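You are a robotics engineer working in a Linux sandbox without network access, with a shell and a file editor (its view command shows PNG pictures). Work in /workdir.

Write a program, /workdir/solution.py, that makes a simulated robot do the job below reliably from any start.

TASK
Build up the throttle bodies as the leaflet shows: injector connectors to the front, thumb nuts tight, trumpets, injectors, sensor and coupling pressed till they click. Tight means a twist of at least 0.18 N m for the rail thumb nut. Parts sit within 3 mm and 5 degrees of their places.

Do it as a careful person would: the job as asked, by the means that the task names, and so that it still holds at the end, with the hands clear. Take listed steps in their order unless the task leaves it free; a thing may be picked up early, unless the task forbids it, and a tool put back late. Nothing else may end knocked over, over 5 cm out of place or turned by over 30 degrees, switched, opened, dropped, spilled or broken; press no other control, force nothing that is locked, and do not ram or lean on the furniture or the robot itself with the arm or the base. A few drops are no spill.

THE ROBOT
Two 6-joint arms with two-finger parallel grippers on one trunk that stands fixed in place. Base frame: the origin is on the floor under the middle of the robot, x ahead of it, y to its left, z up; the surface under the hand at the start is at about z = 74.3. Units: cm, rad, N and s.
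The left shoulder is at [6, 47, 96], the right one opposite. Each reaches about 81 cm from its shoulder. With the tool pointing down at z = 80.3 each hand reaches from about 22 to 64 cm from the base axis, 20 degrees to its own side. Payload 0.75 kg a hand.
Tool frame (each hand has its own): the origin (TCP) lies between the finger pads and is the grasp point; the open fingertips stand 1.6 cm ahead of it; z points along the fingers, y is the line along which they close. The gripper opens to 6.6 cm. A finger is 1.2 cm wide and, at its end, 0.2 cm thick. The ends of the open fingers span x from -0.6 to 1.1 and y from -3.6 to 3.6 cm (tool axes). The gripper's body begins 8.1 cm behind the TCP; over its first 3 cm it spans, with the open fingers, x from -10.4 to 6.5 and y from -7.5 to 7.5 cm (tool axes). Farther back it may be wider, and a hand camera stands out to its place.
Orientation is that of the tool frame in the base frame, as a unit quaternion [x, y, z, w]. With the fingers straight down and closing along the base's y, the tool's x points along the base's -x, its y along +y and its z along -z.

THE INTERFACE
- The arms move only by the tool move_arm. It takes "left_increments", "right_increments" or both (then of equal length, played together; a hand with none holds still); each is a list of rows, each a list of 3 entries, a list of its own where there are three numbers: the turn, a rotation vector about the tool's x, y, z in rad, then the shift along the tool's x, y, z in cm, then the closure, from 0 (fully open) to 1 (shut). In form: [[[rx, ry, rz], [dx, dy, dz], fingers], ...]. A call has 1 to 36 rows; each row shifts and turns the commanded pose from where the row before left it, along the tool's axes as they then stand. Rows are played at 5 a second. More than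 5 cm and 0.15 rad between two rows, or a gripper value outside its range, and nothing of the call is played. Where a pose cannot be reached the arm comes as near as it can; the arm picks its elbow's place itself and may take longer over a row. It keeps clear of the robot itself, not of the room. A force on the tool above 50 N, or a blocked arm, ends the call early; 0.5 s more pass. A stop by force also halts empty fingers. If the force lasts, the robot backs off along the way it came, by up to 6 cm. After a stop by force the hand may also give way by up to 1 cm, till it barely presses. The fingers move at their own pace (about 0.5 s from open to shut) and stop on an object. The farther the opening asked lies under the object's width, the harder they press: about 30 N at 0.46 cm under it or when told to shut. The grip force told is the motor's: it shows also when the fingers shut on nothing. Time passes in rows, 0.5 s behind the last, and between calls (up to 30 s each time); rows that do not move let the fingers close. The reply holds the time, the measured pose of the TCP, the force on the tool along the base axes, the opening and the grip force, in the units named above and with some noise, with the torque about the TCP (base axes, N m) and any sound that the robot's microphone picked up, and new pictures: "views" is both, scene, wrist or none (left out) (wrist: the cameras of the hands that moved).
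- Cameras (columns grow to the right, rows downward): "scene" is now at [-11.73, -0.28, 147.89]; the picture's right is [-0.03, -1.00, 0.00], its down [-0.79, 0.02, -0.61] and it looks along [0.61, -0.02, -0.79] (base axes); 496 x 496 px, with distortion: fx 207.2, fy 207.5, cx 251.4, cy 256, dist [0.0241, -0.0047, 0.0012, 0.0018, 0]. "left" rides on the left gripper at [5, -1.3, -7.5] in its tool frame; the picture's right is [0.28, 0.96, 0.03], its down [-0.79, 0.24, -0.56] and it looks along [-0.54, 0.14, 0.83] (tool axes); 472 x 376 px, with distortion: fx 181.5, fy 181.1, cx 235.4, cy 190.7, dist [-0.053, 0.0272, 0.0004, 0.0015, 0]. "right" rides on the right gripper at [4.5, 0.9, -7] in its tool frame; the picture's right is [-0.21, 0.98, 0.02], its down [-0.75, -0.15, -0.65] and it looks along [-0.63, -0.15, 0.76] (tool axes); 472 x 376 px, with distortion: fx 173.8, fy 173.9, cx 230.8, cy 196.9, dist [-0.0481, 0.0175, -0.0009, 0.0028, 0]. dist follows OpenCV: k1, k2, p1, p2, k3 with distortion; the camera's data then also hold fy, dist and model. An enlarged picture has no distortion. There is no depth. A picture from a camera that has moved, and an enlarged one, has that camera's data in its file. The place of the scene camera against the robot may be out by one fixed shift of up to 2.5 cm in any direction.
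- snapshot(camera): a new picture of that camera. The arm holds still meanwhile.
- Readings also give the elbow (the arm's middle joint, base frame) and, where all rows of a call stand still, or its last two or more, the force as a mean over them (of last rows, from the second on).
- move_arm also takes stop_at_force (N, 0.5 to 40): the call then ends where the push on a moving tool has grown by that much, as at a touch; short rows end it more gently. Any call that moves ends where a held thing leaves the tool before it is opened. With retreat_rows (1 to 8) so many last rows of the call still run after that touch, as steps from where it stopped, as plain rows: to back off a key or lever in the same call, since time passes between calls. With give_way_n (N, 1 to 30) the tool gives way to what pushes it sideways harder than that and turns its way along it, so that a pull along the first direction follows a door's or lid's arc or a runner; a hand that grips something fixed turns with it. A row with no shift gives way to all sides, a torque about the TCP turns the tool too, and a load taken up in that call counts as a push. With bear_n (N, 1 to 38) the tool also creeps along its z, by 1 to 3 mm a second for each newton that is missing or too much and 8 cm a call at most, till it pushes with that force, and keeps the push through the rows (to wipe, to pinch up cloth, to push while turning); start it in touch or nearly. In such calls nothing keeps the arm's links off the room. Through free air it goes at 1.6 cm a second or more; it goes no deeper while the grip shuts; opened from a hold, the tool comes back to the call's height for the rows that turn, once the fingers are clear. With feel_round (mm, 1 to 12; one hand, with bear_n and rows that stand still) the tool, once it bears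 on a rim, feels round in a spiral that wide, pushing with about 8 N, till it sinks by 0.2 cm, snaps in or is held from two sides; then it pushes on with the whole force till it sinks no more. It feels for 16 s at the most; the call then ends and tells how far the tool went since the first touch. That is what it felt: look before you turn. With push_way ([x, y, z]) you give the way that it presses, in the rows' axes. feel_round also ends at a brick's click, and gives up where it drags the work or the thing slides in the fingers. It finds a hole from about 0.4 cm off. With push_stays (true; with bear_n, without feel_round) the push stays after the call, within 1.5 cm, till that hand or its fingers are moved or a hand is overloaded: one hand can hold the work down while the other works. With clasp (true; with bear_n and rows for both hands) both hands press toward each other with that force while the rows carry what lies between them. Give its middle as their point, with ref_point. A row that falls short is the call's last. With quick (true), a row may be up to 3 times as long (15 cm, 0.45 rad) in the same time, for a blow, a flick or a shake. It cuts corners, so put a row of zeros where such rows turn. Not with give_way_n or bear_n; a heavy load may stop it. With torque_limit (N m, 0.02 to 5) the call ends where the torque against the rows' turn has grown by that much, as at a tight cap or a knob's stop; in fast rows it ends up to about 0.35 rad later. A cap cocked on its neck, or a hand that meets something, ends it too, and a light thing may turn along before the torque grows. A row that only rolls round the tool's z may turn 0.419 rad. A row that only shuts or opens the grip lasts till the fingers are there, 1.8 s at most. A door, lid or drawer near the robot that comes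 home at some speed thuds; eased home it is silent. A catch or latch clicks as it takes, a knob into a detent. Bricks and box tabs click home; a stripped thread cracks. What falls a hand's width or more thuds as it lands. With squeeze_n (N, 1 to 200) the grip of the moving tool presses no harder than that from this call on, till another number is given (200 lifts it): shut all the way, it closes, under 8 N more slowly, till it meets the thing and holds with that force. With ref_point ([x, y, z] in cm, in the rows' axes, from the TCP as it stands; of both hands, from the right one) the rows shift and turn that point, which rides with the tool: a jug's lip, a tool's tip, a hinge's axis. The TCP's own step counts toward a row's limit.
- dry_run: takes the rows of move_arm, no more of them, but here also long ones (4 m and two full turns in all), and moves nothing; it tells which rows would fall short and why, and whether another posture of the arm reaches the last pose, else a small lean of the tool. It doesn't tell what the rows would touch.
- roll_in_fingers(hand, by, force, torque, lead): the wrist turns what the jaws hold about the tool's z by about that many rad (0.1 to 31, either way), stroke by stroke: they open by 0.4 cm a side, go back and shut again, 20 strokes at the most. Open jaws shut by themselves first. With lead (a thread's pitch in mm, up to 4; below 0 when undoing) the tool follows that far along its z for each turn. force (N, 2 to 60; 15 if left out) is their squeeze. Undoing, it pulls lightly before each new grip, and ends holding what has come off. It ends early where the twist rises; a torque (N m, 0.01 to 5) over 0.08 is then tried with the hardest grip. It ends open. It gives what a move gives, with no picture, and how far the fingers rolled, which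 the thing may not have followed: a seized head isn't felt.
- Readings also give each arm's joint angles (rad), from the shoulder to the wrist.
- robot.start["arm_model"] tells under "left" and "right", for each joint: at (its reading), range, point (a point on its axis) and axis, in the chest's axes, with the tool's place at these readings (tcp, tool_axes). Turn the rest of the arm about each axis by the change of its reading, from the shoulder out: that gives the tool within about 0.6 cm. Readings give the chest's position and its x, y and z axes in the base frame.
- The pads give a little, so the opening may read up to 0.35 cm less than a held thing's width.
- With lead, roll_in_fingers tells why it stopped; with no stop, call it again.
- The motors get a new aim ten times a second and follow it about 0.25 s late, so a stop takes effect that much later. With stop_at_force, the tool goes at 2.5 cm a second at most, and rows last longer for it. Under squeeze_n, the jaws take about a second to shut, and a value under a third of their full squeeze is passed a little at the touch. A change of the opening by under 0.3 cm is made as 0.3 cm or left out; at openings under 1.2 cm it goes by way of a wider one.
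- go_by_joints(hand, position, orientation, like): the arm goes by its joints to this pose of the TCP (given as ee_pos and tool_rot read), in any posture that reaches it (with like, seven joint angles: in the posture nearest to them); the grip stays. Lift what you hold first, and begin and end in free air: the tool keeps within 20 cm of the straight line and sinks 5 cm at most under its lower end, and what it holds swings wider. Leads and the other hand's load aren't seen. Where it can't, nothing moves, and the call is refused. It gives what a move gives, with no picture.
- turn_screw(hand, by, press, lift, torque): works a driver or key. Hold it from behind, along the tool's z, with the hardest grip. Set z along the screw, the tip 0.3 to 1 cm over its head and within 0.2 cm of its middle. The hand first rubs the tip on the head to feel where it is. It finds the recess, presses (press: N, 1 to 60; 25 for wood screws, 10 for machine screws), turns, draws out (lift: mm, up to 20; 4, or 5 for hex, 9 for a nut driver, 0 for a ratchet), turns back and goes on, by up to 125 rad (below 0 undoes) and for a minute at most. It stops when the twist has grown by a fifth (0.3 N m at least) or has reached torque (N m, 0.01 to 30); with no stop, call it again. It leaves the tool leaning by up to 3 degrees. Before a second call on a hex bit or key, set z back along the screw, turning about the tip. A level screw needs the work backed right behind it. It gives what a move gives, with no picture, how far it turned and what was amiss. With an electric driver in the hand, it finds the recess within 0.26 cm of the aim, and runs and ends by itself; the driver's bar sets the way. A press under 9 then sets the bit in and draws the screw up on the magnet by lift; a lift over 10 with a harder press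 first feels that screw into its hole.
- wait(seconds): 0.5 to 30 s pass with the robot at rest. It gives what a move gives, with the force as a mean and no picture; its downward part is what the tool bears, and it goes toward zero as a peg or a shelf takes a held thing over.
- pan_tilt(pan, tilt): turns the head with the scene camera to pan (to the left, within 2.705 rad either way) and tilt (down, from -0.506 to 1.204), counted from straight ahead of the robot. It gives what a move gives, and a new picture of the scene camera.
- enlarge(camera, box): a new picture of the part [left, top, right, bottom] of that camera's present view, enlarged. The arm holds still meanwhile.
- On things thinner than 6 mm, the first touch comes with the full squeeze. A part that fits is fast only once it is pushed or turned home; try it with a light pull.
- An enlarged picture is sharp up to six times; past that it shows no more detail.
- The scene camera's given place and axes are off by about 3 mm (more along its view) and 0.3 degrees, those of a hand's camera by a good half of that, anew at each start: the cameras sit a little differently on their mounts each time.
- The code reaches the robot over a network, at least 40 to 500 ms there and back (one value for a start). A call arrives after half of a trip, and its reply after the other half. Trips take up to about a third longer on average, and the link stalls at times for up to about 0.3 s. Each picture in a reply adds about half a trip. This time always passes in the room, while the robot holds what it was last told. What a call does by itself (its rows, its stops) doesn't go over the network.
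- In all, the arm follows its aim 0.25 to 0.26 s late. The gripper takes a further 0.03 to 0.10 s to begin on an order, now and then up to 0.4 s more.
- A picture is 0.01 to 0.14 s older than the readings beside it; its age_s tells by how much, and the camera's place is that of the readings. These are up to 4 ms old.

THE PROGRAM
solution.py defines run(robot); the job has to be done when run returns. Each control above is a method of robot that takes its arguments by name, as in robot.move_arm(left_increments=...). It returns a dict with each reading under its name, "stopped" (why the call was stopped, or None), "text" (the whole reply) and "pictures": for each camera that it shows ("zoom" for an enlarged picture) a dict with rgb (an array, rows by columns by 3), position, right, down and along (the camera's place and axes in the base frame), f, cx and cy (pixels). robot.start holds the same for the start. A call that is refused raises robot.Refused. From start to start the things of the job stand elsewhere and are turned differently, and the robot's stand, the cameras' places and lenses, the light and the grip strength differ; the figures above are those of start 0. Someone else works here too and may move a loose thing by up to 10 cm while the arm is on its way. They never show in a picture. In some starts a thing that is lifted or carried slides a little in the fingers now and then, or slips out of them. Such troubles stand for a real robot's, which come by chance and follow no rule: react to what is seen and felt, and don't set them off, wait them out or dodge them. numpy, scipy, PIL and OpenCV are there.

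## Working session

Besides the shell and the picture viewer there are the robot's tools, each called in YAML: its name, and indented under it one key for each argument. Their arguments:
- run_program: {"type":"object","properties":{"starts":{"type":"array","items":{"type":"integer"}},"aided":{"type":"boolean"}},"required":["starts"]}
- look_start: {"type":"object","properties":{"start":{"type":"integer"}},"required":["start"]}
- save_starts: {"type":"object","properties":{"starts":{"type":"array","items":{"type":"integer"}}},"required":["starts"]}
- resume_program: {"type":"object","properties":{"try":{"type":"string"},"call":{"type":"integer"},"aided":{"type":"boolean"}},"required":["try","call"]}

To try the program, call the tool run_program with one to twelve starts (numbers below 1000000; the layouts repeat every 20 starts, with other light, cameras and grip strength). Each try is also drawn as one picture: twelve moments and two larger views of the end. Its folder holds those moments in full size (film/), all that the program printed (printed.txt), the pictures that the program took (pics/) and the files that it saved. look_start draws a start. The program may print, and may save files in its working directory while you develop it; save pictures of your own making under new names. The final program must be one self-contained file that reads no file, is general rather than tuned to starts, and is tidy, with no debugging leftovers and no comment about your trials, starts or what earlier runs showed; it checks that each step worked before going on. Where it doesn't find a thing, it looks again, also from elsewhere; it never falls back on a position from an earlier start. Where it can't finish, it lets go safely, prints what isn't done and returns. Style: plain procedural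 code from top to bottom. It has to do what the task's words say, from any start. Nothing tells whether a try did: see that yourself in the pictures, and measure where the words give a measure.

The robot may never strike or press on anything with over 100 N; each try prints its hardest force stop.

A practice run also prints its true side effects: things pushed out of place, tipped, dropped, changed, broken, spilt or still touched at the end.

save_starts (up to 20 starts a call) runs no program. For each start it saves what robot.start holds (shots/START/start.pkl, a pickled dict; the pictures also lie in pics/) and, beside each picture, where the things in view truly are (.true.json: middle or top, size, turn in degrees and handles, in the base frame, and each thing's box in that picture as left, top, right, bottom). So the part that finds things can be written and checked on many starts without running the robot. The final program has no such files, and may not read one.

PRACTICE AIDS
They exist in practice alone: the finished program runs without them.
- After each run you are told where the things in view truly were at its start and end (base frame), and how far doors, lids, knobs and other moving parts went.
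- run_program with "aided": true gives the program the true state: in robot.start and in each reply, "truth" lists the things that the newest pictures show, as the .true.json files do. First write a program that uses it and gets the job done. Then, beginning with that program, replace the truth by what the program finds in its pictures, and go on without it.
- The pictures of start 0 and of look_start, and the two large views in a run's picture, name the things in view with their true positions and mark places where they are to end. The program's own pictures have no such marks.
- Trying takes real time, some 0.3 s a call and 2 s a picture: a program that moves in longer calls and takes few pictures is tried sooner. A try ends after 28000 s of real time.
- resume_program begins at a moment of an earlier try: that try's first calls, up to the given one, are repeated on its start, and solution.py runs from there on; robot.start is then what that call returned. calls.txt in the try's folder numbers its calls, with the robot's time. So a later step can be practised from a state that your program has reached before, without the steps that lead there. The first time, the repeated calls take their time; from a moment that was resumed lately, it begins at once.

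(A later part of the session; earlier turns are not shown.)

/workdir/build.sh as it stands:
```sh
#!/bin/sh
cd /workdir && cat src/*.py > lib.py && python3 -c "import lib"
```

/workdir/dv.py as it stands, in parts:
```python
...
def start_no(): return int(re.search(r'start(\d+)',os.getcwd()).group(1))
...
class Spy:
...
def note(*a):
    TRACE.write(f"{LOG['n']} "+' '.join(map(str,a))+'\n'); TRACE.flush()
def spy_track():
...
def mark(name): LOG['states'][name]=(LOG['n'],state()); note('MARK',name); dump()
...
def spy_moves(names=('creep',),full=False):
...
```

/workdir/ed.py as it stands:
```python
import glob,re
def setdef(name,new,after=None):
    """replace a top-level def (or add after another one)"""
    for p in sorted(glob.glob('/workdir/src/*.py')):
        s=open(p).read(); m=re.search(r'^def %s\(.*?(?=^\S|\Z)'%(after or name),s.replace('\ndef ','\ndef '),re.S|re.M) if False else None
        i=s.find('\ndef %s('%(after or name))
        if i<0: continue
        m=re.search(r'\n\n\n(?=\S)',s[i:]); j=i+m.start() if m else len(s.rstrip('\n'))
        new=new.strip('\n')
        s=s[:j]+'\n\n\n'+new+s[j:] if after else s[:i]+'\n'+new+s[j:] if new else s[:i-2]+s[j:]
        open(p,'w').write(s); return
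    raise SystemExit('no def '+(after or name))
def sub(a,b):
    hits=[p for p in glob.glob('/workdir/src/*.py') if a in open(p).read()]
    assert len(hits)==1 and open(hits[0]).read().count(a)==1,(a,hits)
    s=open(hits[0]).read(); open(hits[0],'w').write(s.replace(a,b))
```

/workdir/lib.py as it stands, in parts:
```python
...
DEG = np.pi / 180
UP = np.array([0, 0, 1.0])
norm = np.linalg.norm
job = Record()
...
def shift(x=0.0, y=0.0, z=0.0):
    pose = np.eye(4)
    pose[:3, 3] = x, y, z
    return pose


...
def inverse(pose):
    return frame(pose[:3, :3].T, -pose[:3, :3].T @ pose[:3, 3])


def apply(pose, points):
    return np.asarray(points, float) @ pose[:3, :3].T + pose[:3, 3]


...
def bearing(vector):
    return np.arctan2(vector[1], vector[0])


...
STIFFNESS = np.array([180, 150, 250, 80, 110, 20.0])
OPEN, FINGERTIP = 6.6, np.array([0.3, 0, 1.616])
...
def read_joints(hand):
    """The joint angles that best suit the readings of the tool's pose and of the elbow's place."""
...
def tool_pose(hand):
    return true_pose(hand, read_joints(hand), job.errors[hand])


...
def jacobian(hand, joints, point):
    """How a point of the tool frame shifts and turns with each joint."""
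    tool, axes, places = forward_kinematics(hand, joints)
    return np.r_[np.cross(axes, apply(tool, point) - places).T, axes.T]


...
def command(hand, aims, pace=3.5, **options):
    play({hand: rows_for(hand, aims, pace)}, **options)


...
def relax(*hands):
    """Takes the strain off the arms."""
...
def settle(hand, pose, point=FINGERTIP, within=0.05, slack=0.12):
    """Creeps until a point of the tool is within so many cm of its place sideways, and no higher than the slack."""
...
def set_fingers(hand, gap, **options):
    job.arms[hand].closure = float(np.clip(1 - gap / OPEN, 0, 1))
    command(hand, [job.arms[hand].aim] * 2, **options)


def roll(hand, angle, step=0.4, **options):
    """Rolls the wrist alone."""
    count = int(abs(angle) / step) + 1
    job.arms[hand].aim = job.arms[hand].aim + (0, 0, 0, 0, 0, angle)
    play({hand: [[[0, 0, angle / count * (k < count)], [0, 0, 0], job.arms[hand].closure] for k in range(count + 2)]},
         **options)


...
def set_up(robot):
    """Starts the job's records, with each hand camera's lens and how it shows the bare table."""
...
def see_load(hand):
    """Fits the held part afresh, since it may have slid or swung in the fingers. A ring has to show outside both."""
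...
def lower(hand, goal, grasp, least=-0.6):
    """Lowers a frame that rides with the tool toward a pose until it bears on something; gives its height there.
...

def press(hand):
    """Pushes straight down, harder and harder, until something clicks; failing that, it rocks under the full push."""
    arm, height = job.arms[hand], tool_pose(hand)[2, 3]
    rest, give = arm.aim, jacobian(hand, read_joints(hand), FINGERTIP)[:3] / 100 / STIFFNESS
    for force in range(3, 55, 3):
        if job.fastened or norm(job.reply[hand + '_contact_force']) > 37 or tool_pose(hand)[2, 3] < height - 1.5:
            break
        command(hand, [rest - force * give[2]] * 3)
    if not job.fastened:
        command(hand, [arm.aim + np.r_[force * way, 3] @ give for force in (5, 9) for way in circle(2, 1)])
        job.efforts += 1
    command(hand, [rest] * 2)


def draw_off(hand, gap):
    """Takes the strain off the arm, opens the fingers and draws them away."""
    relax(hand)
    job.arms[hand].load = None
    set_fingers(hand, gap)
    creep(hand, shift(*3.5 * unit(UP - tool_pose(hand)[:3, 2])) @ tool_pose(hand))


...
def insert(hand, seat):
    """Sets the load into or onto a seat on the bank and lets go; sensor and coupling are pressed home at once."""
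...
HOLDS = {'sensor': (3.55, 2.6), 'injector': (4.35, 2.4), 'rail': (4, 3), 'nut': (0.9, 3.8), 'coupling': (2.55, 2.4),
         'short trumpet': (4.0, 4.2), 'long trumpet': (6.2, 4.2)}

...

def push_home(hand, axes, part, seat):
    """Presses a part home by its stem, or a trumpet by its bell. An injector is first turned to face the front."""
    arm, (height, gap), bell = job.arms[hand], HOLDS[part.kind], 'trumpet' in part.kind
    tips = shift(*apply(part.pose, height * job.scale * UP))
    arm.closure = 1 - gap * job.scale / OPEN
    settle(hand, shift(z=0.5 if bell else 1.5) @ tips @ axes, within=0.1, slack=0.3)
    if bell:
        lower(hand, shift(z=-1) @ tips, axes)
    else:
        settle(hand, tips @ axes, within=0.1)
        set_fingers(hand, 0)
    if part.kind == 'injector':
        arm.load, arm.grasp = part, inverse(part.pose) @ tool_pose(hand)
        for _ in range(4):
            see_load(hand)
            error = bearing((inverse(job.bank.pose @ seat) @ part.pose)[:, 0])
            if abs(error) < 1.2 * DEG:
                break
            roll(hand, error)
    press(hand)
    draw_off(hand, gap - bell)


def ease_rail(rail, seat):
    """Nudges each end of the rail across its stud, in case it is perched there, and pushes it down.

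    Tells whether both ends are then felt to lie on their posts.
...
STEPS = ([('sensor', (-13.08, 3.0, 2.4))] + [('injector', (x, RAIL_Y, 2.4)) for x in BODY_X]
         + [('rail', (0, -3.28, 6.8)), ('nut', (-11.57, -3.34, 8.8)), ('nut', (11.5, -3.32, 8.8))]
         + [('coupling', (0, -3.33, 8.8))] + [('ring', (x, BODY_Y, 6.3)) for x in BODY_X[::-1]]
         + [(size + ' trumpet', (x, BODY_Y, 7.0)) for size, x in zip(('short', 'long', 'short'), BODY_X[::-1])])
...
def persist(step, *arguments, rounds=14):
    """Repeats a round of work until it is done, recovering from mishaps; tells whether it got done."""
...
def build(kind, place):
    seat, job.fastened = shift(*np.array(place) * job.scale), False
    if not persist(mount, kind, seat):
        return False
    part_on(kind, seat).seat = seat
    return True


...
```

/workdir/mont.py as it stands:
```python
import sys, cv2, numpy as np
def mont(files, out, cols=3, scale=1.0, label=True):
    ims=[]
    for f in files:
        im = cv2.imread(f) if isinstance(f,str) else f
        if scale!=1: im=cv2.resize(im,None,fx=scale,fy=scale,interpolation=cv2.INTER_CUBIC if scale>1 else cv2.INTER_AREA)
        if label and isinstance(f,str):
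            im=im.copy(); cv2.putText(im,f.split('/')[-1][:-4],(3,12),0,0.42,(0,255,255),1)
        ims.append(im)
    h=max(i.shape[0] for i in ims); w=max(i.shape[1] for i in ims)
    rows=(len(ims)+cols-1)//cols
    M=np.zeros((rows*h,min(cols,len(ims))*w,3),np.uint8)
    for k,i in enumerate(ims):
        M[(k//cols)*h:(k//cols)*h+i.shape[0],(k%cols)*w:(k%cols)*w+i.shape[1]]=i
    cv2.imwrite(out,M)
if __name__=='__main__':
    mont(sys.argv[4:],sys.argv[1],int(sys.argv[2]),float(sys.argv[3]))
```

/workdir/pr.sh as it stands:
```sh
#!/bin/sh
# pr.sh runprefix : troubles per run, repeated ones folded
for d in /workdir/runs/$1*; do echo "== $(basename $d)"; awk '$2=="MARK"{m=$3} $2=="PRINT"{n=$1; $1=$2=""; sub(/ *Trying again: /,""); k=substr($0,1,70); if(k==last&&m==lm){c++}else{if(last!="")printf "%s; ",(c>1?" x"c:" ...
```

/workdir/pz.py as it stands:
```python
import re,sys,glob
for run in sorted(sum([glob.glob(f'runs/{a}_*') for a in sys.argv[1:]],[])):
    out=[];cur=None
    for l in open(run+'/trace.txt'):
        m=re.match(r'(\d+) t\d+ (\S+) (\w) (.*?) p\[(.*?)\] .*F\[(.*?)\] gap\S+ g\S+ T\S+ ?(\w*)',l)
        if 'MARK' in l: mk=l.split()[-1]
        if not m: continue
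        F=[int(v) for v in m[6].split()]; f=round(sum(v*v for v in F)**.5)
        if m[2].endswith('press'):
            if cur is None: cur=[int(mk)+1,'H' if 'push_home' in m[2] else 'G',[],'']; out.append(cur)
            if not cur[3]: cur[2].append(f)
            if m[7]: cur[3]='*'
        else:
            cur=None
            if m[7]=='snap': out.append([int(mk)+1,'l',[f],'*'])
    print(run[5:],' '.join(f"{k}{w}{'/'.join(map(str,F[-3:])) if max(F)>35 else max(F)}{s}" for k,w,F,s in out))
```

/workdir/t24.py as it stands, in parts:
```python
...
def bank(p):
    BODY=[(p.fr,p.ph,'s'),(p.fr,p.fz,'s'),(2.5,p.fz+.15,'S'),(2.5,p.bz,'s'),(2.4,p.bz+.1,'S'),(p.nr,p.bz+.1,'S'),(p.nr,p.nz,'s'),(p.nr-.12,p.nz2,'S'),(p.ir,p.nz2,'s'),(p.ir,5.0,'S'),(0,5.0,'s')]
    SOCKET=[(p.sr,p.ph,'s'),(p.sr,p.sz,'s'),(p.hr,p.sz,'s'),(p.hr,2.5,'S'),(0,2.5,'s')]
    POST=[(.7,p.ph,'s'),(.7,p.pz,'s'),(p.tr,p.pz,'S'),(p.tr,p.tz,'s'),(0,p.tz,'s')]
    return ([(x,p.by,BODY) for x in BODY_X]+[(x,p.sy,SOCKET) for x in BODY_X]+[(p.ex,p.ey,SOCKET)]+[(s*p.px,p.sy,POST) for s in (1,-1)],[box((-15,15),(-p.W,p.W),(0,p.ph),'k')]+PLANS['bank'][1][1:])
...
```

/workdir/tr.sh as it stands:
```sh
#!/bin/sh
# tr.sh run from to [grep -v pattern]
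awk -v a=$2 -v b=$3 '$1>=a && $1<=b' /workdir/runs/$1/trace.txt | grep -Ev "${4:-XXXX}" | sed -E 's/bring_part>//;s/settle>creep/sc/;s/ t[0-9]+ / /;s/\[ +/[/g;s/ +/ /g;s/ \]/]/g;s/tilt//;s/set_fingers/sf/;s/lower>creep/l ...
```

```bash
cd /workdir && ./tr.sh 054_start286 1285 1310 'EVENT move_arm ..stops so far.: .[0-9], the hardest at 56 N.. $' | cut -c1-170; sed -n '/^def play/,/^def pointing/p' src/d_arms.py | grep -v '^$'
```

```text
1285 push_home>lo r - p[6.86 2.13 9.9] [-0.2 0.4] yaw-33.8 F[0 -2 9] gap3.89 g0.1 T0.04 
1286 push_home>press r - p[6.91 2.21 9.83] [-0.1 0.6] yaw-33.8 F[-2 -5 12] gap3.83 g0.1 T0.02 
1287 push_home>press r - p[6.93 2.25 9.81] [-0.1 0.7] yaw-33.7 F[0 -2 16] gap3.8 g0.0 T0.08 
1288 push_home>press r - p[6.99 2.3 9.75] [-0.1 0.9] yaw-33.5 F[-2 -4 19] gap3.77 g0.0 T0.02 
1289 push_home>press r - p[7.01 2.31 9.72] [-0.2 0.5] yaw-33.4 F[0 -3 22] gap3.77 g0.0 T0.07 
1290 push_home>press r - p[7.04 2.31 9.71] [-0.2 0.5] yaw-33.4 F[-2 -5 24] gap3.77 g0.1 T0.09 
1291 push_home>press r - p[7.04 2.34 9.71] [0.2 0.8] yaw-33.4 F[-2 -5 28] gap3.74 g0.1 T0.07 
1292 push_home>press r - p[7.03 2.35 9.69] [0.2 0.9] yaw-33.2 F[-3 -6 31] gap3.74 g0.1 T0.12 
1293 EVENT move_arm {'heard': 'snap', 'stops so far': '1, the hardest at 56 N'} 
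1293 push_home>press r - p[6.98 2.17 9.34] [0.1 0.2] yaw-33.0 F[0 0 33] gap3.54 g0.1 T0.24 snap
1294 push_home>press r - p[6.95 2.16 9.38] [0.1 0.1] yaw-33.1 F[-1 -5 6] gap3.54 g0.0 T0.19 
1295 push_home>draw_off>relax r - p[6.94 2.16 9.38] [0. 0.1] yaw-33.1 F[-3 -4 1] gap3.54 g0.0 T0.04 
1296 push_home>draw_off>sf r - p[7.02 2.3 9.38] [0.2 0.4] yaw-33.2 F[-1 -3 -2] gap3.19 g0.1 T0.04 
1297 push_home>draw_off>creep r - p[7.22 1.47 9.88] [0.7 -1.3] yaw-34.0 F[8 13 -22] gap3.13 g0.2 T-0.2 
1297 MARK 13
1298 EVENT move_arm {'stops so far': '2, the hardest at 56 N', 'stopped in row 7 (right hand)': 'the arm was blocked (hand on something outs
1298 stand_back>park>travel r - p[7.87 0.91 13.59] [5.9 -5.3] yaw-34.3 F[3 -2 -6] gap3.25 g1.7 T-0.1 
1298 PRINT Trying again: a move was stopped: stopped in row 7 (right hand): the arm was blocked (hand on something outside); the commanded p
1299 EVENT go_by_joints {'stops so far': '2, the hardest at 56 N'} 
1300 recover>relax r - p[7.93 0.87 13.55] [6. -5.4] yaw-34.4 F[1 -2 -12] gap3.22 g0.8 T-0.04 
1301 recover>sf r - p[7.62 0.65 13.55] [5.9 -5.3] yaw-33.6 F[2 2 -12] gap4.73 g0.1 T0.05 
1302 recover>glide r - p[7.72 0.21 14.81] [7.2 -6.5] yaw-33.3 F[2 4 -23] gap4.73 g0.1 T-0.12 
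1303 EVENT go_by_joints {'stops so far': '2, the hardest at 56 N'} 
1304 EVENT move_arm {'heard': 'thud', 'stops so far': '2, the hardest at 56 N'} 
1305 stand_back>park>travel r - p[55.18 7.46 25.4] [0.4 0.3] yaw-108.0 F[1 -1 4] gap4.73 g0.0 T0.05 
def play(rows, **options):
    """Plays the rows of one hand or both, and listens for a part that clicks home or pops off."""
    count = max(map(len, rows.values()))
    rows = {hand: [[[0] * 3, [0] * 3, job.arms[hand].closure]] * (count - len(rows[hand])) + rows[hand] for hand in rows}
    for first in range(0, count, 36):
        job.reply = job.robot.move_arm(**{hand + '_increments': rows[hand][first:first + 36] for hand in rows},
                                       **options)
        heard = str(job.reply.get('heard'))
        job.fastened = 'pop' not in heard and (job.fastened or 'snap' in heard or 'click' in heard)
        if job.reply['stopped'] or 'out of reach' in job.reply['text']:
            for hand in rows:
                job.arms[hand].aim = read_joints(hand)
            raise Trouble(f"a move was stopped: {job.reply['stopped'] or 'out of reach'}")
def command(hand, aims, pace=3.5, **options):
    play({hand: rows_for(hand, aims, pace)}, **options)
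def lag_scale(hand, joints):
    """Sag and friction grow with a joint's load."""
    return 1 + abs(gravity_load(hand, joints))
def aims_for(hand, path):
    """Aims that lie ahead of a path of joint readings by what each joint has lately lagged in that direction."""
    arm = job.arms[hand]
    aims, last, arm.run = [], read_joints(hand), np.zeros(6)
    for joints in path:
        change = joints - last
        arm.run = np.where(change * arm.run > 0, arm.run + change, change)
        ways = np.where(abs(arm.run) > 0.002, arm.run > 0, arm.ways)
        if (ways != arm.ways)[1:3].any():
            aims.append(last + arm.lags[ways, range(6)] * lag_scale(hand, last))
        aims.append(joints + arm.lags[ways, range(6)] * lag_scale(hand, joints))
        last, arm.ways = joints, ways
    return aims
def follow(hand, path, pace=3.5, **options):
    """Moves through joint readings in free air, and learns from how far the joints lag at the end."""
    arm, aims = job.arms[hand], aims_for(hand, path)
    command(hand, aims + aims[-1:], pace, **options)
    surprise = (arm.aim - read_joints(hand)) / lag_scale(hand, path[-1]) - arm.lags[arm.ways, range(6)]
    arm.lags[arm.ways, range(6)] += (abs(arm.run) > 0.015) * 0.3 * np.clip(surprise, -0.002, 0.002)
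    arm.friction = abs(job.reply[hand + '_contact_force'][2])
def touching(hand):
    return job.reply[hand + '_contact_force'][2] > job.arms[hand].friction + 5
def relax(*hands):
    """Takes the strain off the arms."""
    rows = {}
    for hand in hands:
        arm, joints = job.arms[hand], read_joints(hand)
        rows[hand] = rows_for(hand, np.linspace(arm.aim, joints + arm.lags.mean(0) * lag_scale(hand, joints), 3), 4)
    play(rows)
def glide(hand, pose, pace=1.0, **options):
    """Moves the tool along a straight line."""
    start = tool_pose(hand)
    step = step_of(pose @ inverse(start), start[:3, 3])
    count = int(max(norm(step[:3]) / pace, norm(step[3:]) / 0.1)) + 1
    path = [joints_for(hand, nudge(step * (k + 1) / count, start[:3, 3]) @ start) for k in range(count)]
    follow(hand, np.clip(path, LOWEST - 0.1, HIGHEST + 0.02), **options)
def fine_step(hand, joints, point, error):
    """The joint step that moves a point of the tool by an error while the elbow, which sticks, stays as it is."""
    weights = np.array([1, 1, 1, 2, 2, 2])
    slopes = jacobian(hand, joints, point) * weights[:, None] * (1, 1, 0, 1, 1, 1)
    return np.linalg.lstsq(slopes, error * weights, rcond=None)[0]
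def backed_off(hand, pose, offset):
    """The pose at this offset from which fine steps lead to the given one."""
    joints = joints_for(hand, pose)
    return true_pose(hand, joints + fine_step(hand, joints, FINGERTIP, np.r_[offset, 0, 0, 0]), job.errors[hand])
def pose_error(hand, pose, point):
    tool = tool_pose(hand)
    return step_of(pose @ inverse(tool), apply(tool, point))
def creep(hand, pose, point=FINGERTIP, **options):
    """One fine step toward a pose. The shoulder's play is taken up where it turns round; a small rise is left out."""
    arm, joints, error = job.arms[hand], read_joints(hand), pose_error(hand, pose, point)
    error[2] *= not 0 < error[2] < 0.25
    step, start = fine_step(hand, joints, point, error), arm.aim.copy()
    way = int(step[1] > 0)
    if abs(step[1]) > 0.001 and way != arm.ways[1]:
        start[1] = joints[1] + (0.9 * arm.lags[way, 1] + 0.1 * arm.lags[1 - way, 1]) * lag_scale(hand, joints)[1]
        arm.ways[1] = way
    count = int(norm(error[:3]) / 0.7) + 1
    command(hand, [start + step * min(k / count, 1) for k in range(count + 2)], **options)
def settle(hand, pose, point=FINGERTIP, within=0.05, slack=0.12):
    """Creeps until a point of the tool is within so many cm of its place sideways, and no higher than the slack."""
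    for _ in range(8):
        error = pose_error(hand, pose, point)
        if touching(hand) or norm(error[:2]) < within and -slack < error[2] < slack + 0.25:
            break
        creep(hand, pose, point)
def set_fingers(hand, gap, **options):
    job.arms[hand].closure = float(np.clip(1 - gap / OPEN, 0, 1))
    command(hand, [job.arms[hand].aim] * 2, **options)
def roll(hand, angle, step=0.4, **options):
    """Rolls the wrist alone."""
    count = int(abs(angle) / step) + 1
    job.arms[hand].aim = job.arms[hand].aim + (0, 0, 0, 0, 0, angle)
    play({hand: [[[0, 0, angle / count * (k < count)], [0, 0, 0], job.arms[hand].closure] for k in range(count + 2)]},
         **options)
def anchor(hand):
    """In free air: gives the motors a known aim, from which the rows then count."""
    arm, joints = job.arms[hand], read_joints(hand)
    aim = joints + arm.lags.mean(0) * lag_scale(hand, joints)
    pose = forward_kinematics(hand, aim)[0]
    job.reply = job.robot.go_by_joints(hand=hand, position=pose[:3, 3].tolist(), like=job.reply[hand + '_joint angles'],
                                       orientation=Rotation.from_matrix(pose[:3, :3]).as_quat().tolist())
    arm.aim = aim
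def pointing(way, lean=0.0, roll=0.0):
```

```bash
cd /workdir && cat > e3.py <<'E'
from ed import *
setdef('press','''def press(hand):
    """Pushes straight down, harder and harder, until something clicks."""
    arm, height = job.arms[hand], tool_pose(hand)[2, 3]
    rest, give = arm.aim, jacobian(hand, read_joints(hand), FINGERTIP)[2] / 100 / STIFFNESS
    for force in range(3, 60, 3):
        if job.fastened or norm(job.reply[hand + '_contact_force']) > 39 or tool_pose(hand)[2, 3] < height - 1.5:
            break
        command(hand, [rest - force * give] * 3)
    job.efforts += not job.fastened
    command(hand, [rest] * 2)
''')
sub("""         'short trumpet': (4.0, 4.2), 'long trumpet': (6.2, 4.2)}""","""         'short trumpet': (3.2, 1.8), 'long trumpet': (5.4, 1.8)}""")
setdef('push_home','''def push_home(hand, axes, part, seat):
    """Presses a part home by its stem, or a trumpet with the tapered fingers wedged in its throat.

    An injector is first turned to face the front.
    """
    arm, (height, gap), bell = job.arms[hand], HOLDS[part.kind], 'trumpet' in part.kind
    tips = shift(*apply(part.pose, height * job.scale * UP))
    arm.closure = 1 - gap * job.scale / OPEN
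    settle(hand, shift(z=1.5) @ tips @ axes, within=0.1, slack=0.3)
    settle(hand, tips @ axes, within=0.1)
    if bell:
        lower(hand, shift(z=-2) @ tips, axes)
        relax(hand)
    else:
        set_fingers(hand, 0)
    if part.kind == 'injector':
        arm.load, arm.grasp = part, inverse(part.pose) @ tool_pose(hand)
        for _ in range(4):
            see_load(hand)
            error = bearing((inverse(job.bank.pose @ seat) @ part.pose)[:, 0])
            if abs(error) < 1.2 * DEG:
                break
            roll(hand, error)
    press(hand)
    draw_off(hand, 0.4 if bell else gap)
''')
E
python3 e3.py && ./build.sh && cat > solution.py <<'E'
import sys; sys.path.insert(0,'/workdir')
from dv import *
import dv
def run(robot):
    spy_track(); spy_moves(); robot=Spy(robot); lib.set_up(robot); lib.persist(lib.prepare,rounds=3); mark('-2')
    lib.persist(lib.bring_bank); mark('-1')
    p0=lib.push_home; rng=np.random.default_rng(start_no())
    def p(hand,axes,part,seat):
        P=part.pose; part.pose=shift(*axes[:3,1]*.3*rng.choice([-1,1])+axes[:3,0]*rng.normal()*.15)@P
        p0(hand,axes,part,seat); part.pose=P
        if job.fastened:
            job.fastened=False; note('EXTRA'); part.pose=shift(*rng.normal(size=2)*.2)@P
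            p0(hand,axes,part,seat); part.pose=P; job.fastened=True
    lib.push_home=p
    for k in range(8,14):
        ok=lib.build(*STEPS[k]); mark(str(k))
        if not ok: print('FAILED',k); break
    lib.persist(lib.stand_back,rounds=3)
E
```

```text
(no output)
```

run_program:
  starts: [273,274,277,286,263,285]

```text
start 273: the program ran to its end; ended at 1022 s after 600 calls; force stops 0; side effects: none; picture: runs/056_start273/film.png
truly, at the start (base frame, cm): trumpet seal ring middle [28.7, -21.1, 73.8]; trumpet seal ring middle [34.3, -13.5, 73.8]; trumpet seal ring middle [40.2, -62.4, 73.8]; fuel rail middle [65.2, -9.4, 74.9], turned 45.0 degrees; short intake trumpet middle [61.0, -55.6, 75.3], turned 97.0 degrees; green injector middle [59.1, 17.8, 76.5], turned -97.0 degrees; long intake trumpet middle [53.9, -38.8, 76.3], turned 78.0 degrees; green injector middle [58.5, 13.4, 76.5], turned -97.0 degrees; short intake trumpet middle [55.2, -50.0, 75.3], turned 87.0 degrees; green injector middle [58.0, 9.0, 76.5], turned -97.0 degrees; air pressure sensor middle [60.1, 22.1, 76.0], turned -97.0 degrees; fuel coupling middle [32.5, 1.2, 75.0], turned 72.0 degrees; rail thumb nut middle [41.7, 14.3, 74.2], turned 160.0 degrees; rail thumb nut middle [50.8, 26.4, 74.2], turned 88.0 degrees; throttle body bank middle [48.8, -12.4, 78.3], turned -100.0 degrees
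truly, at the end (base frame, cm): trumpet seal ring middle [33.6, -5.1, 79.5]; trumpet seal ring middle [33.8, 2.0, 79.5]; trumpet seal ring middle [33.4, -12.0, 79.5]; fuel rail middle [65.2, -9.4, 74.9], turned 45.0 degrees; short intake trumpet middle [33.5, -12.2, 81.8], turned -178.0 degrees; green injector middle [59.1, 17.8, 76.5], turned -97.0 degrees; long intake trumpet middle [33.6, -5.2, 82.8], turned 108.0 degrees; green injector middle [58.5, 13.4, 76.5], turned -97.0 degrees; short intake trumpet middle [33.8, 1.9, 81.8], turned 173.0 degrees; green injector middle [58.0, 9.0, 76.5], turned -97.0 degrees; air pressure sensor middle [60.1, 22.1, 76.0], turned -97.0 degrees; fuel coupling middle [28.8, 16.1, 75.0], turned 103.0 degrees; rail thumb nut middle [41.7, 14.3, 74.2], turned 160.0 degrees; rail thumb nut middle [50.8, 26.4, 74.2], turned 88.0 degrees

start 274: the program ran to its end; ended at 1094 s after 625 calls; force stops 0; side effects: none; picture: runs/056_start274/film.png
truly, at the start (base frame, cm): trumpet seal ring middle [34.0, -19.8, 74.0]; trumpet seal ring middle [62.2, -51.9, 74.0]; trumpet seal ring middle [73.7, -43.1, 74.0]; fuel rail middle [54.3, 26.8, 75.2], turned -90.0 degrees; short intake trumpet middle [52.5, -53.2, 75.6], turned 90.0 degrees; green injector middle [62.9, 22.9, 76.8], turned -89.0 degrees; long intake trumpet middle [62.2, -43.7, 76.7], turned -17.0 degrees; green injector middle [62.9, 18.2, 76.8], turned -89.0 degrees; short intake trumpet middle [56.3, -34.1, 75.6], turned 106.0 degrees; green injector middle [63.0, 13.5, 76.8], turned -89.0 degrees; air pressure sensor middle [63.4, 27.6, 76.3], turned -89.0 degrees; fuel coupling middle [42.0, 4.2, 75.3], turned 91.0 degrees; rail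 thumb nut middle [38.0, 15.9, 74.3], turned 53.0 degrees; rail thumb nut middle [38.5, 22.7, 74.3], turned 81.0 degrees; throttle body bank middle [57.3, -10.5, 78.7], turned -100.0 degrees
truly, at the end (base frame, cm): trumpet seal ring middle [33.1, 2.5, 80.0]; trumpet seal ring middle [33.2, -4.9, 80.0]; trumpet seal ring middle [33.1, -12.4, 80.0]; fuel rail middle [54.3, 26.8, 75.2], turned -90.0 degrees; short intake trumpet middle [33.2, 2.5, 82.5], turned 145.0 degrees; green injector middle [62.9, 22.9, 76.8], turned -89.0 degrees; long intake trumpet middle [33.1, -5.0, 83.5], turned 13.0 degrees; green injector middle [62.9, 18.2, 76.8], turned -89.0 degrees; short intake trumpet middle [33.0, -12.4, 82.5], turned 165.0 degrees; green injector middle [63.0, 13.5, 76.8], turned -89.0 degrees; air pressure sensor middle [63.4, 27.6, 76.3], turned -89.0 degrees; fuel coupling middle [32.3, 19.6, 75.3], turned 91.0 degrees; rail thumb nut middle [38.0, 15.9, 74.3], turned 53.0 degrees; rail thumb nut middle [38.5, 22.7, 74.3], turned 81.0 degrees

start 277: the program ran to its end; ended at 1295 s after 747 calls; force stops 1, the hardest at 50 N; side effects: none; picture: runs/056_start277/film.png
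truly, at the start (base frame, cm): trumpet seal ring middle [40.7, -26.9, 74.4]; trumpet seal ring middle [66.3, -11.2, 74.4]; trumpet seal ring middle [67.1, -21.3, 74.4]; fuel rail middle [52.1, 30.8, 75.7], turned 100.0 degrees; short intake trumpet middle [69.4, -46.8, 76.1], turned -37.0 degrees; green injector middle [58.0, 29.5, 77.3], turned -85.0 degrees; long intake trumpet middle [58.6, -22.7, 77.1], turned -49.0 degrees; green injector middle [58.4, 24.8, 77.3], turned -85.0 degrees; short intake trumpet middle [59.4, -34.6, 76.1], turned 111.0 degrees; green injector middle [58.8, 20.2, 77.3], turned -85.0 degrees; air pressure sensor middle [58.2, 34.2, 76.7], turned -85.0 degrees; fuel coupling middle [38.9, 10.0, 75.8], turned 79.0 degrees; rail thumb nut middle [35.6, 22.7, 74.8], turned 74.0 degrees; rail thumb nut middle [47.7, 21.0, 74.8], turned 82.0 degrees; throttle body bank middle [54.2, -4.5, 79.2], turned -116.0 degrees
truly, at the end (base frame, cm): trumpet seal ring middle [33.8, 2.6, 80.5]; trumpet seal ring middle [33.3, -12.2, 80.5]; trumpet seal ring middle [33.3, -4.8, 80.5]; fuel rail middle [52.1, 30.8, 75.7], turned 100.0 degrees; short intake trumpet middle [33.7, 2.7, 82.9], turned 17.0 degrees; green injector middle [58.0, 29.5, 77.3], turned -85.0 degrees; long intake trumpet middle [33.4, -4.7, 83.9], turned 0.0 degrees; green injector middle [58.4, 24.8, 77.3], turned -85.0 degrees; short intake trumpet middle [33.7, 2.5, 86.5], turned -179.0 degrees; green injector middle [58.8, 20.2, 77.3], turned -85.0 degrees; air pressure sensor middle [58.2, 34.2, 76.7], turned -85.0 degrees; fuel coupling middle [44.7, 26.6, 75.8], turned 78.0 degrees; rail thumb nut middle [36.7, 26.7, 74.8], turned 74.0 degrees; rail thumb nut middle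 [47.7, 21.0, 74.8], turned 82.0 degrees
FAILED 13

start 286: the program ran to its end; ended at 1030 s after 588 calls; force stops 0; side effects: none; picture: runs/056_start286/film.png
truly, at the start (base frame, cm): trumpet seal ring middle [31.0, -11.4, 75.3]; trumpet seal ring middle [54.8, -44.9, 75.3]; trumpet seal ring middle [57.2, -34.7, 75.3]; fuel rail middle [52.5, 9.9, 76.5], turned -83.0 degrees; short intake trumpet middle [52.7, -65.7, 76.8], turned 135.0 degrees; green injector middle [58.9, 10.6, 78.0], turned -96.0 degrees; long intake trumpet middle [45.2, -44.8, 77.8], turned 78.0 degrees; green injector middle [58.4, 6.2, 78.0], turned -96.0 degrees; short intake trumpet middle [52.7, -56.3, 76.8], turned 89.0 degrees; green injector middle [57.9, 1.8, 78.0], turned -96.0 degrees; air pressure sensor middle [59.9, 14.9, 77.5], turned -96.0 degrees; fuel coupling middle [32.2, -4.7, 75.8], turned -91.0 degrees; rail thumb nut middle [47.1, 9.4, 75.7], turned 78.0 degrees; rail thumb nut middle [43.7, 18.8, 75.7], turned 79.0 degrees; throttle body bank middle [48.2, -20.5, 79.8], turned -96.0 degrees
truly, at the end (base frame, cm): trumpet seal ring middle [33.2, 2.3, 81.0]; trumpet seal ring middle [33.2, -11.9, 81.0]; trumpet seal ring middle [33.3, -4.7, 81.0]; fuel rail middle [52.5, 9.9, 76.5], turned -83.0 degrees; short intake trumpet middle [33.3, 2.2, 83.3], turned -139.0 degrees; green injector middle [58.9, 10.6, 78.0], turned -96.0 degrees; long intake trumpet middle [33.2, -4.8, 84.3], turned 133.0 degrees; green injector middle [58.4, 6.2, 78.0], turned -96.0 degrees; short intake trumpet middle [33.0, -11.8, 83.3], turned -176.0 degrees; green injector middle [57.9, 1.8, 78.0], turned -96.0 degrees; air pressure sensor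 middle [59.9, 14.9, 77.5], turned -96.0 degrees; fuel coupling middle [39.8, -39.5, 76.6], turned 150.0 degrees; rail thumb nut middle [47.1, 9.4, 75.7], turned 78.0 degrees; rail thumb nut middle [43.7, 18.8, 75.7], turned 79.0 degrees

start 263: the program ran to its end; ended at 1199 s after 570 calls; force stops 0; side effects: none; picture: runs/056_start263/film.png
truly, at the start (base frame, cm): trumpet seal ring middle [31.4, 5.0, 73.8]; trumpet seal ring middle [29.3, -7.5, 73.8]; trumpet seal ring middle [66.0, -35.2, 73.8]; fuel rail middle [54.7, 35.8, 75.0], turned -111.0 degrees; short intake trumpet middle [52.4, -21.5, 75.4], turned -158.0 degrees; green injector middle [61.6, 36.0, 76.6], turned -96.0 degrees; long intake trumpet middle [48.9, -46.3, 76.4], turned 171.0 degrees; green injector middle [61.1, 31.4, 76.6], turned -96.0 degrees; short intake trumpet middle [49.9, -29.5, 75.4], turned 118.0 degrees; green injector middle [60.6, 26.9, 76.6], turned -96.0 degrees; air pressure sensor middle [62.7, 40.5, 76.0], turned -96.0 degrees; fuel coupling middle [31.2, 19.0, 75.1], turned 30.0 degrees; rail thumb nut middle [45.0, 31.5, 74.2], turned 94.0 degrees; rail thumb nut middle [38.5, 34.0, 74.2], turned 69.0 degrees; throttle body bank middle [50.8, 3.6, 78.4], turned -85.0 degrees; throttle body leaflet middle [77.5, -5.5, 85.8], turned -104.0 degrees
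truly, at the end (base frame, cm): trumpet seal ring middle [34.3, -4.9, 79.7]; trumpet seal ring middle [34.1, 2.3, 79.7]; trumpet seal ring middle [34.0, -12.0, 79.7]; fuel rail middle [54.7, 35.8, 75.0], turned -111.0 degrees; short intake trumpet middle [34.2, 2.4, 82.1], turned -140.0 degrees; green injector middle [61.6, 36.0, 76.6], turned -96.0 degrees; long intake trumpet middle [34.1, -4.8, 83.1], turned -123.0 degrees; green injector middle [61.1, 31.4, 76.6], turned -96.0 degrees; short intake trumpet middle [34.1, -12.1, 82.1], turned 179.0 degrees; green injector middle [60.6, 26.9, 76.6], turned -96.0 degrees; air pressure sensor middle [62.7, 40.5, 76.0], turned -96.0 degrees; fuel coupling middle [31.2, 19.0, 75.1], turned 30.0 degrees; rail thumb nut middle [45.0, 31.5, 74.2], turned 94.0 degrees; rail thumb nut middle [38.5, 34.0, 74.2], turned 69.0 degrees

start 285: the program ran to its end; ended at 1160 s after 642 calls; force stops 0; side effects: none; picture: runs/056_start285/film.png
truly, at the start (base frame, cm): trumpet seal ring middle [61.6, -19.0, 75.1]; trumpet seal ring middle [64.2, -34.8, 75.1]; trumpet seal ring middle [26.6, -36.1, 75.1]; fuel rail middle [29.7, 32.7, 76.3], turned -99.0 degrees; short intake trumpet middle [51.1, -48.5, 76.6], turned 68.0 degrees; green injector middle [56.0, 28.0, 77.9], turned -90.0 degrees; long intake trumpet middle [53.7, -29.4, 77.7], turned 101.0 degrees; green injector middle [56.0, 23.4, 77.9], turned -90.0 degrees; short intake trumpet middle [56.7, -38.5, 76.6], turned 77.0 degrees; green injector middle [56.0, 18.9, 77.9], turned -90.0 degrees; air pressure sensor middle [56.5, 32.6, 77.3], turned -90.0 degrees; fuel coupling middle [34.1, 12.2, 76.4], turned 98.0 degrees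; rail thumb nut middle [48.7, 27.9, 75.4], turned 77.0 degrees; rail thumb nut middle [38.3, 24.7, 75.4], turned 91.0 degrees; throttle body bank middle [48.7, -5.1, 79.7], turned -126.0 degrees
truly, at the end (base frame, cm): trumpet seal ring middle [33.2, -12.4, 81.0]; trumpet seal ring middle [33.6, 2.3, 81.0]; trumpet seal ring middle [33.3, -5.1, 81.0]; fuel rail middle [29.7, 32.7, 76.3], turned -99.0 degrees; short intake trumpet middle [33.5, 2.3, 83.3], turned 132.0 degrees; green injector middle [56.0, 28.0, 77.9], turned -90.0 degrees; long intake trumpet middle [33.3, -5.0, 84.4], turned 131.0 degrees; green injector middle [56.0, 23.4, 77.9], turned -90.0 degrees; short intake trumpet middle [33.2, -12.2, 83.5], turned 137.0 degrees; green injector middle [56.0, 18.9, 77.9], turned -90.0 degrees; air pressure sensor middle [56.5, 32.6, 77.3], turned -90.0 degrees; fuel coupling middle [35.7, 19.1, 76.4], turned 99.0 degrees; rail thumb nut middle [48.7, 27.9, 75.4], turned 77.0 degrees; rail thumb nut middle [38.3, 24.7, 75.4], turned 91.0 degrees
```

```bash
cd /workdir; python3 pz.py 056 | cut -c1-330; ./pr.sh 056 700; a=$(grep "MARK 10" runs/056_start273/trace.txt | cut -d' ' -f1); b=$(grep "MARK 11" runs/056_start273/trace.txt | cut -d' ' -f1); ./tr.sh 056_start273 $((a+30)) $b 'travel|bank_in|dab|insert|see_' | sed 's/push_home>//;s/yaw[-0-9.]* //;s/ g[0-9.]* T.* / /' | cut -c1-110 | head -30
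```

```text
056_start263 11H28* 11H36/39/2 12H23* 12H33/39/4 13H21* 13H37/41/6
056_start273 11H25* 11H32/43/4 12H31* 12H36/39/4 13H25* 13H38/43/6
056_start274 11H31* 11H38/45/8 12H26* 12H39/45/6 13H33* 13H36/40/5
056_start277 11H29* 11H35/39/47 11H20* 11H38/41/8 12H34/41/4 12H24* 12H31/39/5
056_start285 11H25* 11H31/37/4 12H39/41/12* 12H36/39/2 13H38/45/5 13H35/46/3 13H39/43/3 13H37/41/2
056_start286 11H26* 11H38/45/5 12H23* 12H38/39/8 13H24/27/38* 13H34/40/4
== 056_start263
== 056_start273
== 056_start274
== 056_start277
[10]415 a move was stopped: stopped in row 3 (left hand): the force on the too; [10]429 the short trumpet is not on its seat; [12]626 the short trumpet does not lie as it did; [12]646 no hand gets hold of the short trumpet x11
== 056_start285
[12]640   No click was heard, but the short trumpet is pressed fully down.
== 056_start286
369 SEE inspect l short trumpet [0.01 0. -1.12 2.47 0.11 -0.57] q 0.65
369 SITS short trumpet [-7. 2.06 6.93] [1.6 0.2] 149.4
370 sc l - p[-7.06 1.76 11.26] [1. 1.7] F[1 -2 2] gap1.67 
371 sc l - p[-7. 1.59 11.05] [0.8 1.5] F[-2 5 2] gap1.67 
372 sc l - p[-6.59 1.76 11.32] [1.7 1.8] F[6 -10 -2] gap1.67 
373 sc l - p[-6.66 1.79 11.45] [1.7 1.7] F[5 -10 -3] gap1.67 
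374 sc l - p[-6.94 1.7 11.15] [1. 1.2] F[-3 4 1] gap1.67 
375 sc l - p[-7.01 1.82 11.08] [0.8 1.5] F[-3 6 1] gap1.67 
376 sc l - p[-6.88 1.62 11.09] [0.9 1.3] F[4 -6 -2] gap1.67 
377 sc l - p[-6.8 1.7 11.41] [1.1 1.6] F[4 -6 -3] gap1.67 
378 sc l - p[-6.94 1.6 9.8] [0.2 1.] F[-5 8 -1] gap1.67 
379 sc l - p[-6.95 1.64 9.63] [0.1 1.1] F[-7 10 1] gap1.67 
380 sc l - p[-6.91 1.75 9.63] [0.4 1.] F[-4 8 0] gap1.67 
381 lo l - p[-6.57 1.97 9.56] [1.3 1.6] F[2 -3 2] gap1.67 
382 lo l - p[-6.8 1.86 9.16] [0.7 0.9] F[-2 2 1] gap1.67 
383 lo l - p[-6.93 1.79 8.82] [0.1 0.9] F[-2 5 1] gap1.67 
384 lo l - p[-6.94 1.77 8.62] [0. 0.6] F[0 1 3] gap1.67 
385 lo l - p[-6.86 1.88 8.4] [0.1 1.] F[-2 3 4] gap1.64 
386 lo l - p[-6.84 1.91 8.33] [0. 1.3] F[0 3 8] gap1.61 
387 lo l - p[-6.82 1.91 8.32] [0.1 1.3] F[-2 6 11] gap1.61 
388 relax l - p[-6.85 1.92 8.36] [0. 1.2] F[-3 7 -2] gap1.61 
389 press l - p[-6.83 2.04 8.36] [0.1 1.6] F[-2 3 1] gap1.65 
390 press l - p[-6.82 2.05 8.32] [0.2 1.6] F[-1 2 2] gap1.65 
391 press l - p[-6.88 2.1 8.25] [0. 1.7] F[2 -3 7] gap1.61 
392 press l - p[-6.94 2.06 8.16] [0.1 1.3] F[-1 3 11] gap1.57 
393 press l - p[-6.94 2.07 8.15] [0.1 1.3] F[2 -2 16] gap1.57 
394 press l - p[-6.95 2.07 8.13] [0.1 1.3] F[-1 4 18] gap1.57 
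395 press l - p[-6.95 2.08 8.11] [0.1 1.3] F[0 0 22] gap1.55 
396 EVENT move_arm {'heard': 'snap'} 
396 press l - p[-6.97 2.1 7.76] [0.3 0.9] F[5 -7 23] gap1.09 snap
```

```bash
cd /workdir && grep -h "SITS\|SEE inspect\|MARK" runs/056_start285/trace.txt | cut -c1-120; ./tr.sh 056_start277 405 432 'EVENT' | sed 's/push_home>//;s/yaw[-0-9.]* //' | cut -c1-120; rm -f tmp/a.png; python3 mont.py tmp/a.png 3 1.0 runs/056_start277/v0428.jpg runs/056_start277/v0429.jpg runs/056_start285/v0640.jpg
```

```text
54 MARK -2
173 MARK -1
214 MARK 8
250 MARK 9
294 MARK 10
333 SEE inspect l short trumpet [-0.   -0.06 -1.18  2.37 -0.02 -1.  ] q 0.71
333 SITS short trumpet [-7.19  2.12  7.1 ] [1.1 0.6] 149.2
391 MARK 11
431 SEE inspect r long trumpet [-0.29 -0.11 -1.58  0.96 -1.53 -0.15] q 0.85
431 SITS long trumpet [0.05 1.93 6.69] [ 0.6 -0.8] 119.4
492 MARK 12
526 SEE inspect r short trumpet [-0.01 -0.06 -1.62  0.96 -0.68 -0.05] q 0.83
526 SITS short trumpet [7.19 2.12 6.66] [ 0.  -0.1] 149.6
557 SEE inspect r short trumpet [-0.05 -0.02 -1.63 -0.41 -0.35  0.09] q 0.82
557 SITS short trumpet [7.19 2.08 6.66] [-0.4 -0.5] 149.7
584 SEE inspect r short trumpet [-0.03 -0.04 -1.63 -0.12 -0.06  0.02] q 0.8
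584 SITS short trumpet [7.2  2.09 6.66] [-0.5 -0.5] 149.7
613 SEE inspect r short trumpet [ 0.02 -0.06 -1.62  0.39  0.39 -0.11] q 0.82
613 SITS short trumpet [7.19 2.12 6.66] [-0.1 -0.1] 149.6
640 SEE inspect r short trumpet [-0.06  0.   -1.62  0.09 -0.14  0.02] q 0.81
640 SITS short trumpet [7.15 2.07 6.66] [-0.  -0.3] 149.6
640 MARK 13
405 press l - p[-7.42 2.18 8.89] [-0.3 1.3] F[2 -3 8] gap1.7 g0.0 T0.04 
406 press l - p[-7.43 2.19 8.87] [-0.3 1.3] F[3 -3 11] gap1.7 g0.1 T-0.01 
407 press l - p[-7.44 2.24 8.79] [-0.2 1.5] F[4 -4 17] gap1.65 g0.0 T-0.11 
408 press l - p[-7.44 2.25 8.79] [-0.2 1.5] F[4 -5 18] gap1.65 g0.2 T-0.07 
409 press l - p[-7.44 2.27 8.76] [-0.2 1.5] F[6 -8 25] gap1.65 g0.0 T0.04 
410 press l - p[-7.45 2.26 8.76] [-0.2 1.5] F[2 -2 26] gap1.62 g0.0 T-0.05 
411 press l - p[-7.45 2.26 8.76] [-0.2 1.5] F[2 -1 28] gap1.62 g0.1 T-0.07 
412 press l - p[-7.46 2.27 8.77] [-0.3 1.5] F[3 -3 31] gap1.62 g0.1 T-0.05 
413 press l - p[-7.46 2.27 8.77] [-0.3 1.5] F[1 1 35] gap1.62 g0.0 T-0.07 
414 press l - p[-7.46 2.28 8.73] [-0.2 1.6] F[3 -3 39] gap1.59 g0.0 T-0.09 
415 press l - p[-7.38 2.22 8.66] [0. 1.5] F[7 -8 46] gap1.54 g0.0 T-0.03 
415 PRINT Trying again: a move was stopped: stopped in row 3 (left hand): the force on the tool passed its limit at 50 N
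416 recover>relax l - p[-7.36 2.25 8.68] [0. 1.6] F[0 -1 -2] gap1.62 g0.1 T0.01 
417 recover>sf l - p[-7.35 2.25 8.69] [0.1 1.6] F[0 0 -3] gap1.65 g0.0 T0.02 
418 recover>glide l - p[-7.05 2.34 17.03] [1.2 2.8] F[-1 0 -6] gap1.94 g0.0 T0.03 pop
422 survey>park>travel l - p[-63.81 3.63 26.51] [-0.5 0.8] F[2 1 3] gap1.97 g0.1 T-0.02 
425 SEE bank_in s bank [0.38 0.84 0.01 -0.02 -0.01 0.08] q 0.66
427 inspect>hover>travel l - p[-7.36 2.05 14.32] [1.6 1.1] F[2 -3 1] gap1.97 g0.0 T0.01 
428 SEE see_bank l bank [-0.42 -0.67 0.63 -0.43 1.16 0.55] q 0.53
429 SEE inspect l short trumpet [0.27 0.01 1.66 -1.33 4.56 3.79] q 0.39
429 SITS short trumpet [-7.25 2.23 10.09] [-0.7 5.5] 153.3
429 PRINT Trying again: the short trumpet is not on its seat
430 recover>relax l - p[-7.89 2.29 13.76] [1. 2.4] F[-3 6 -2] gap1.97 g0.1 T-0.03 
431 recover>sf l - p[-7.89 2.29 13.77] [1. 2.4] F[-2 4 -2] gap2.0 g0.0 T0.0 
432 recover>glide l - p[-7.78 2.3 15.57] [0.5 2.2] F[0 1 -5] gap2.0 g0.1 T0.01 
```

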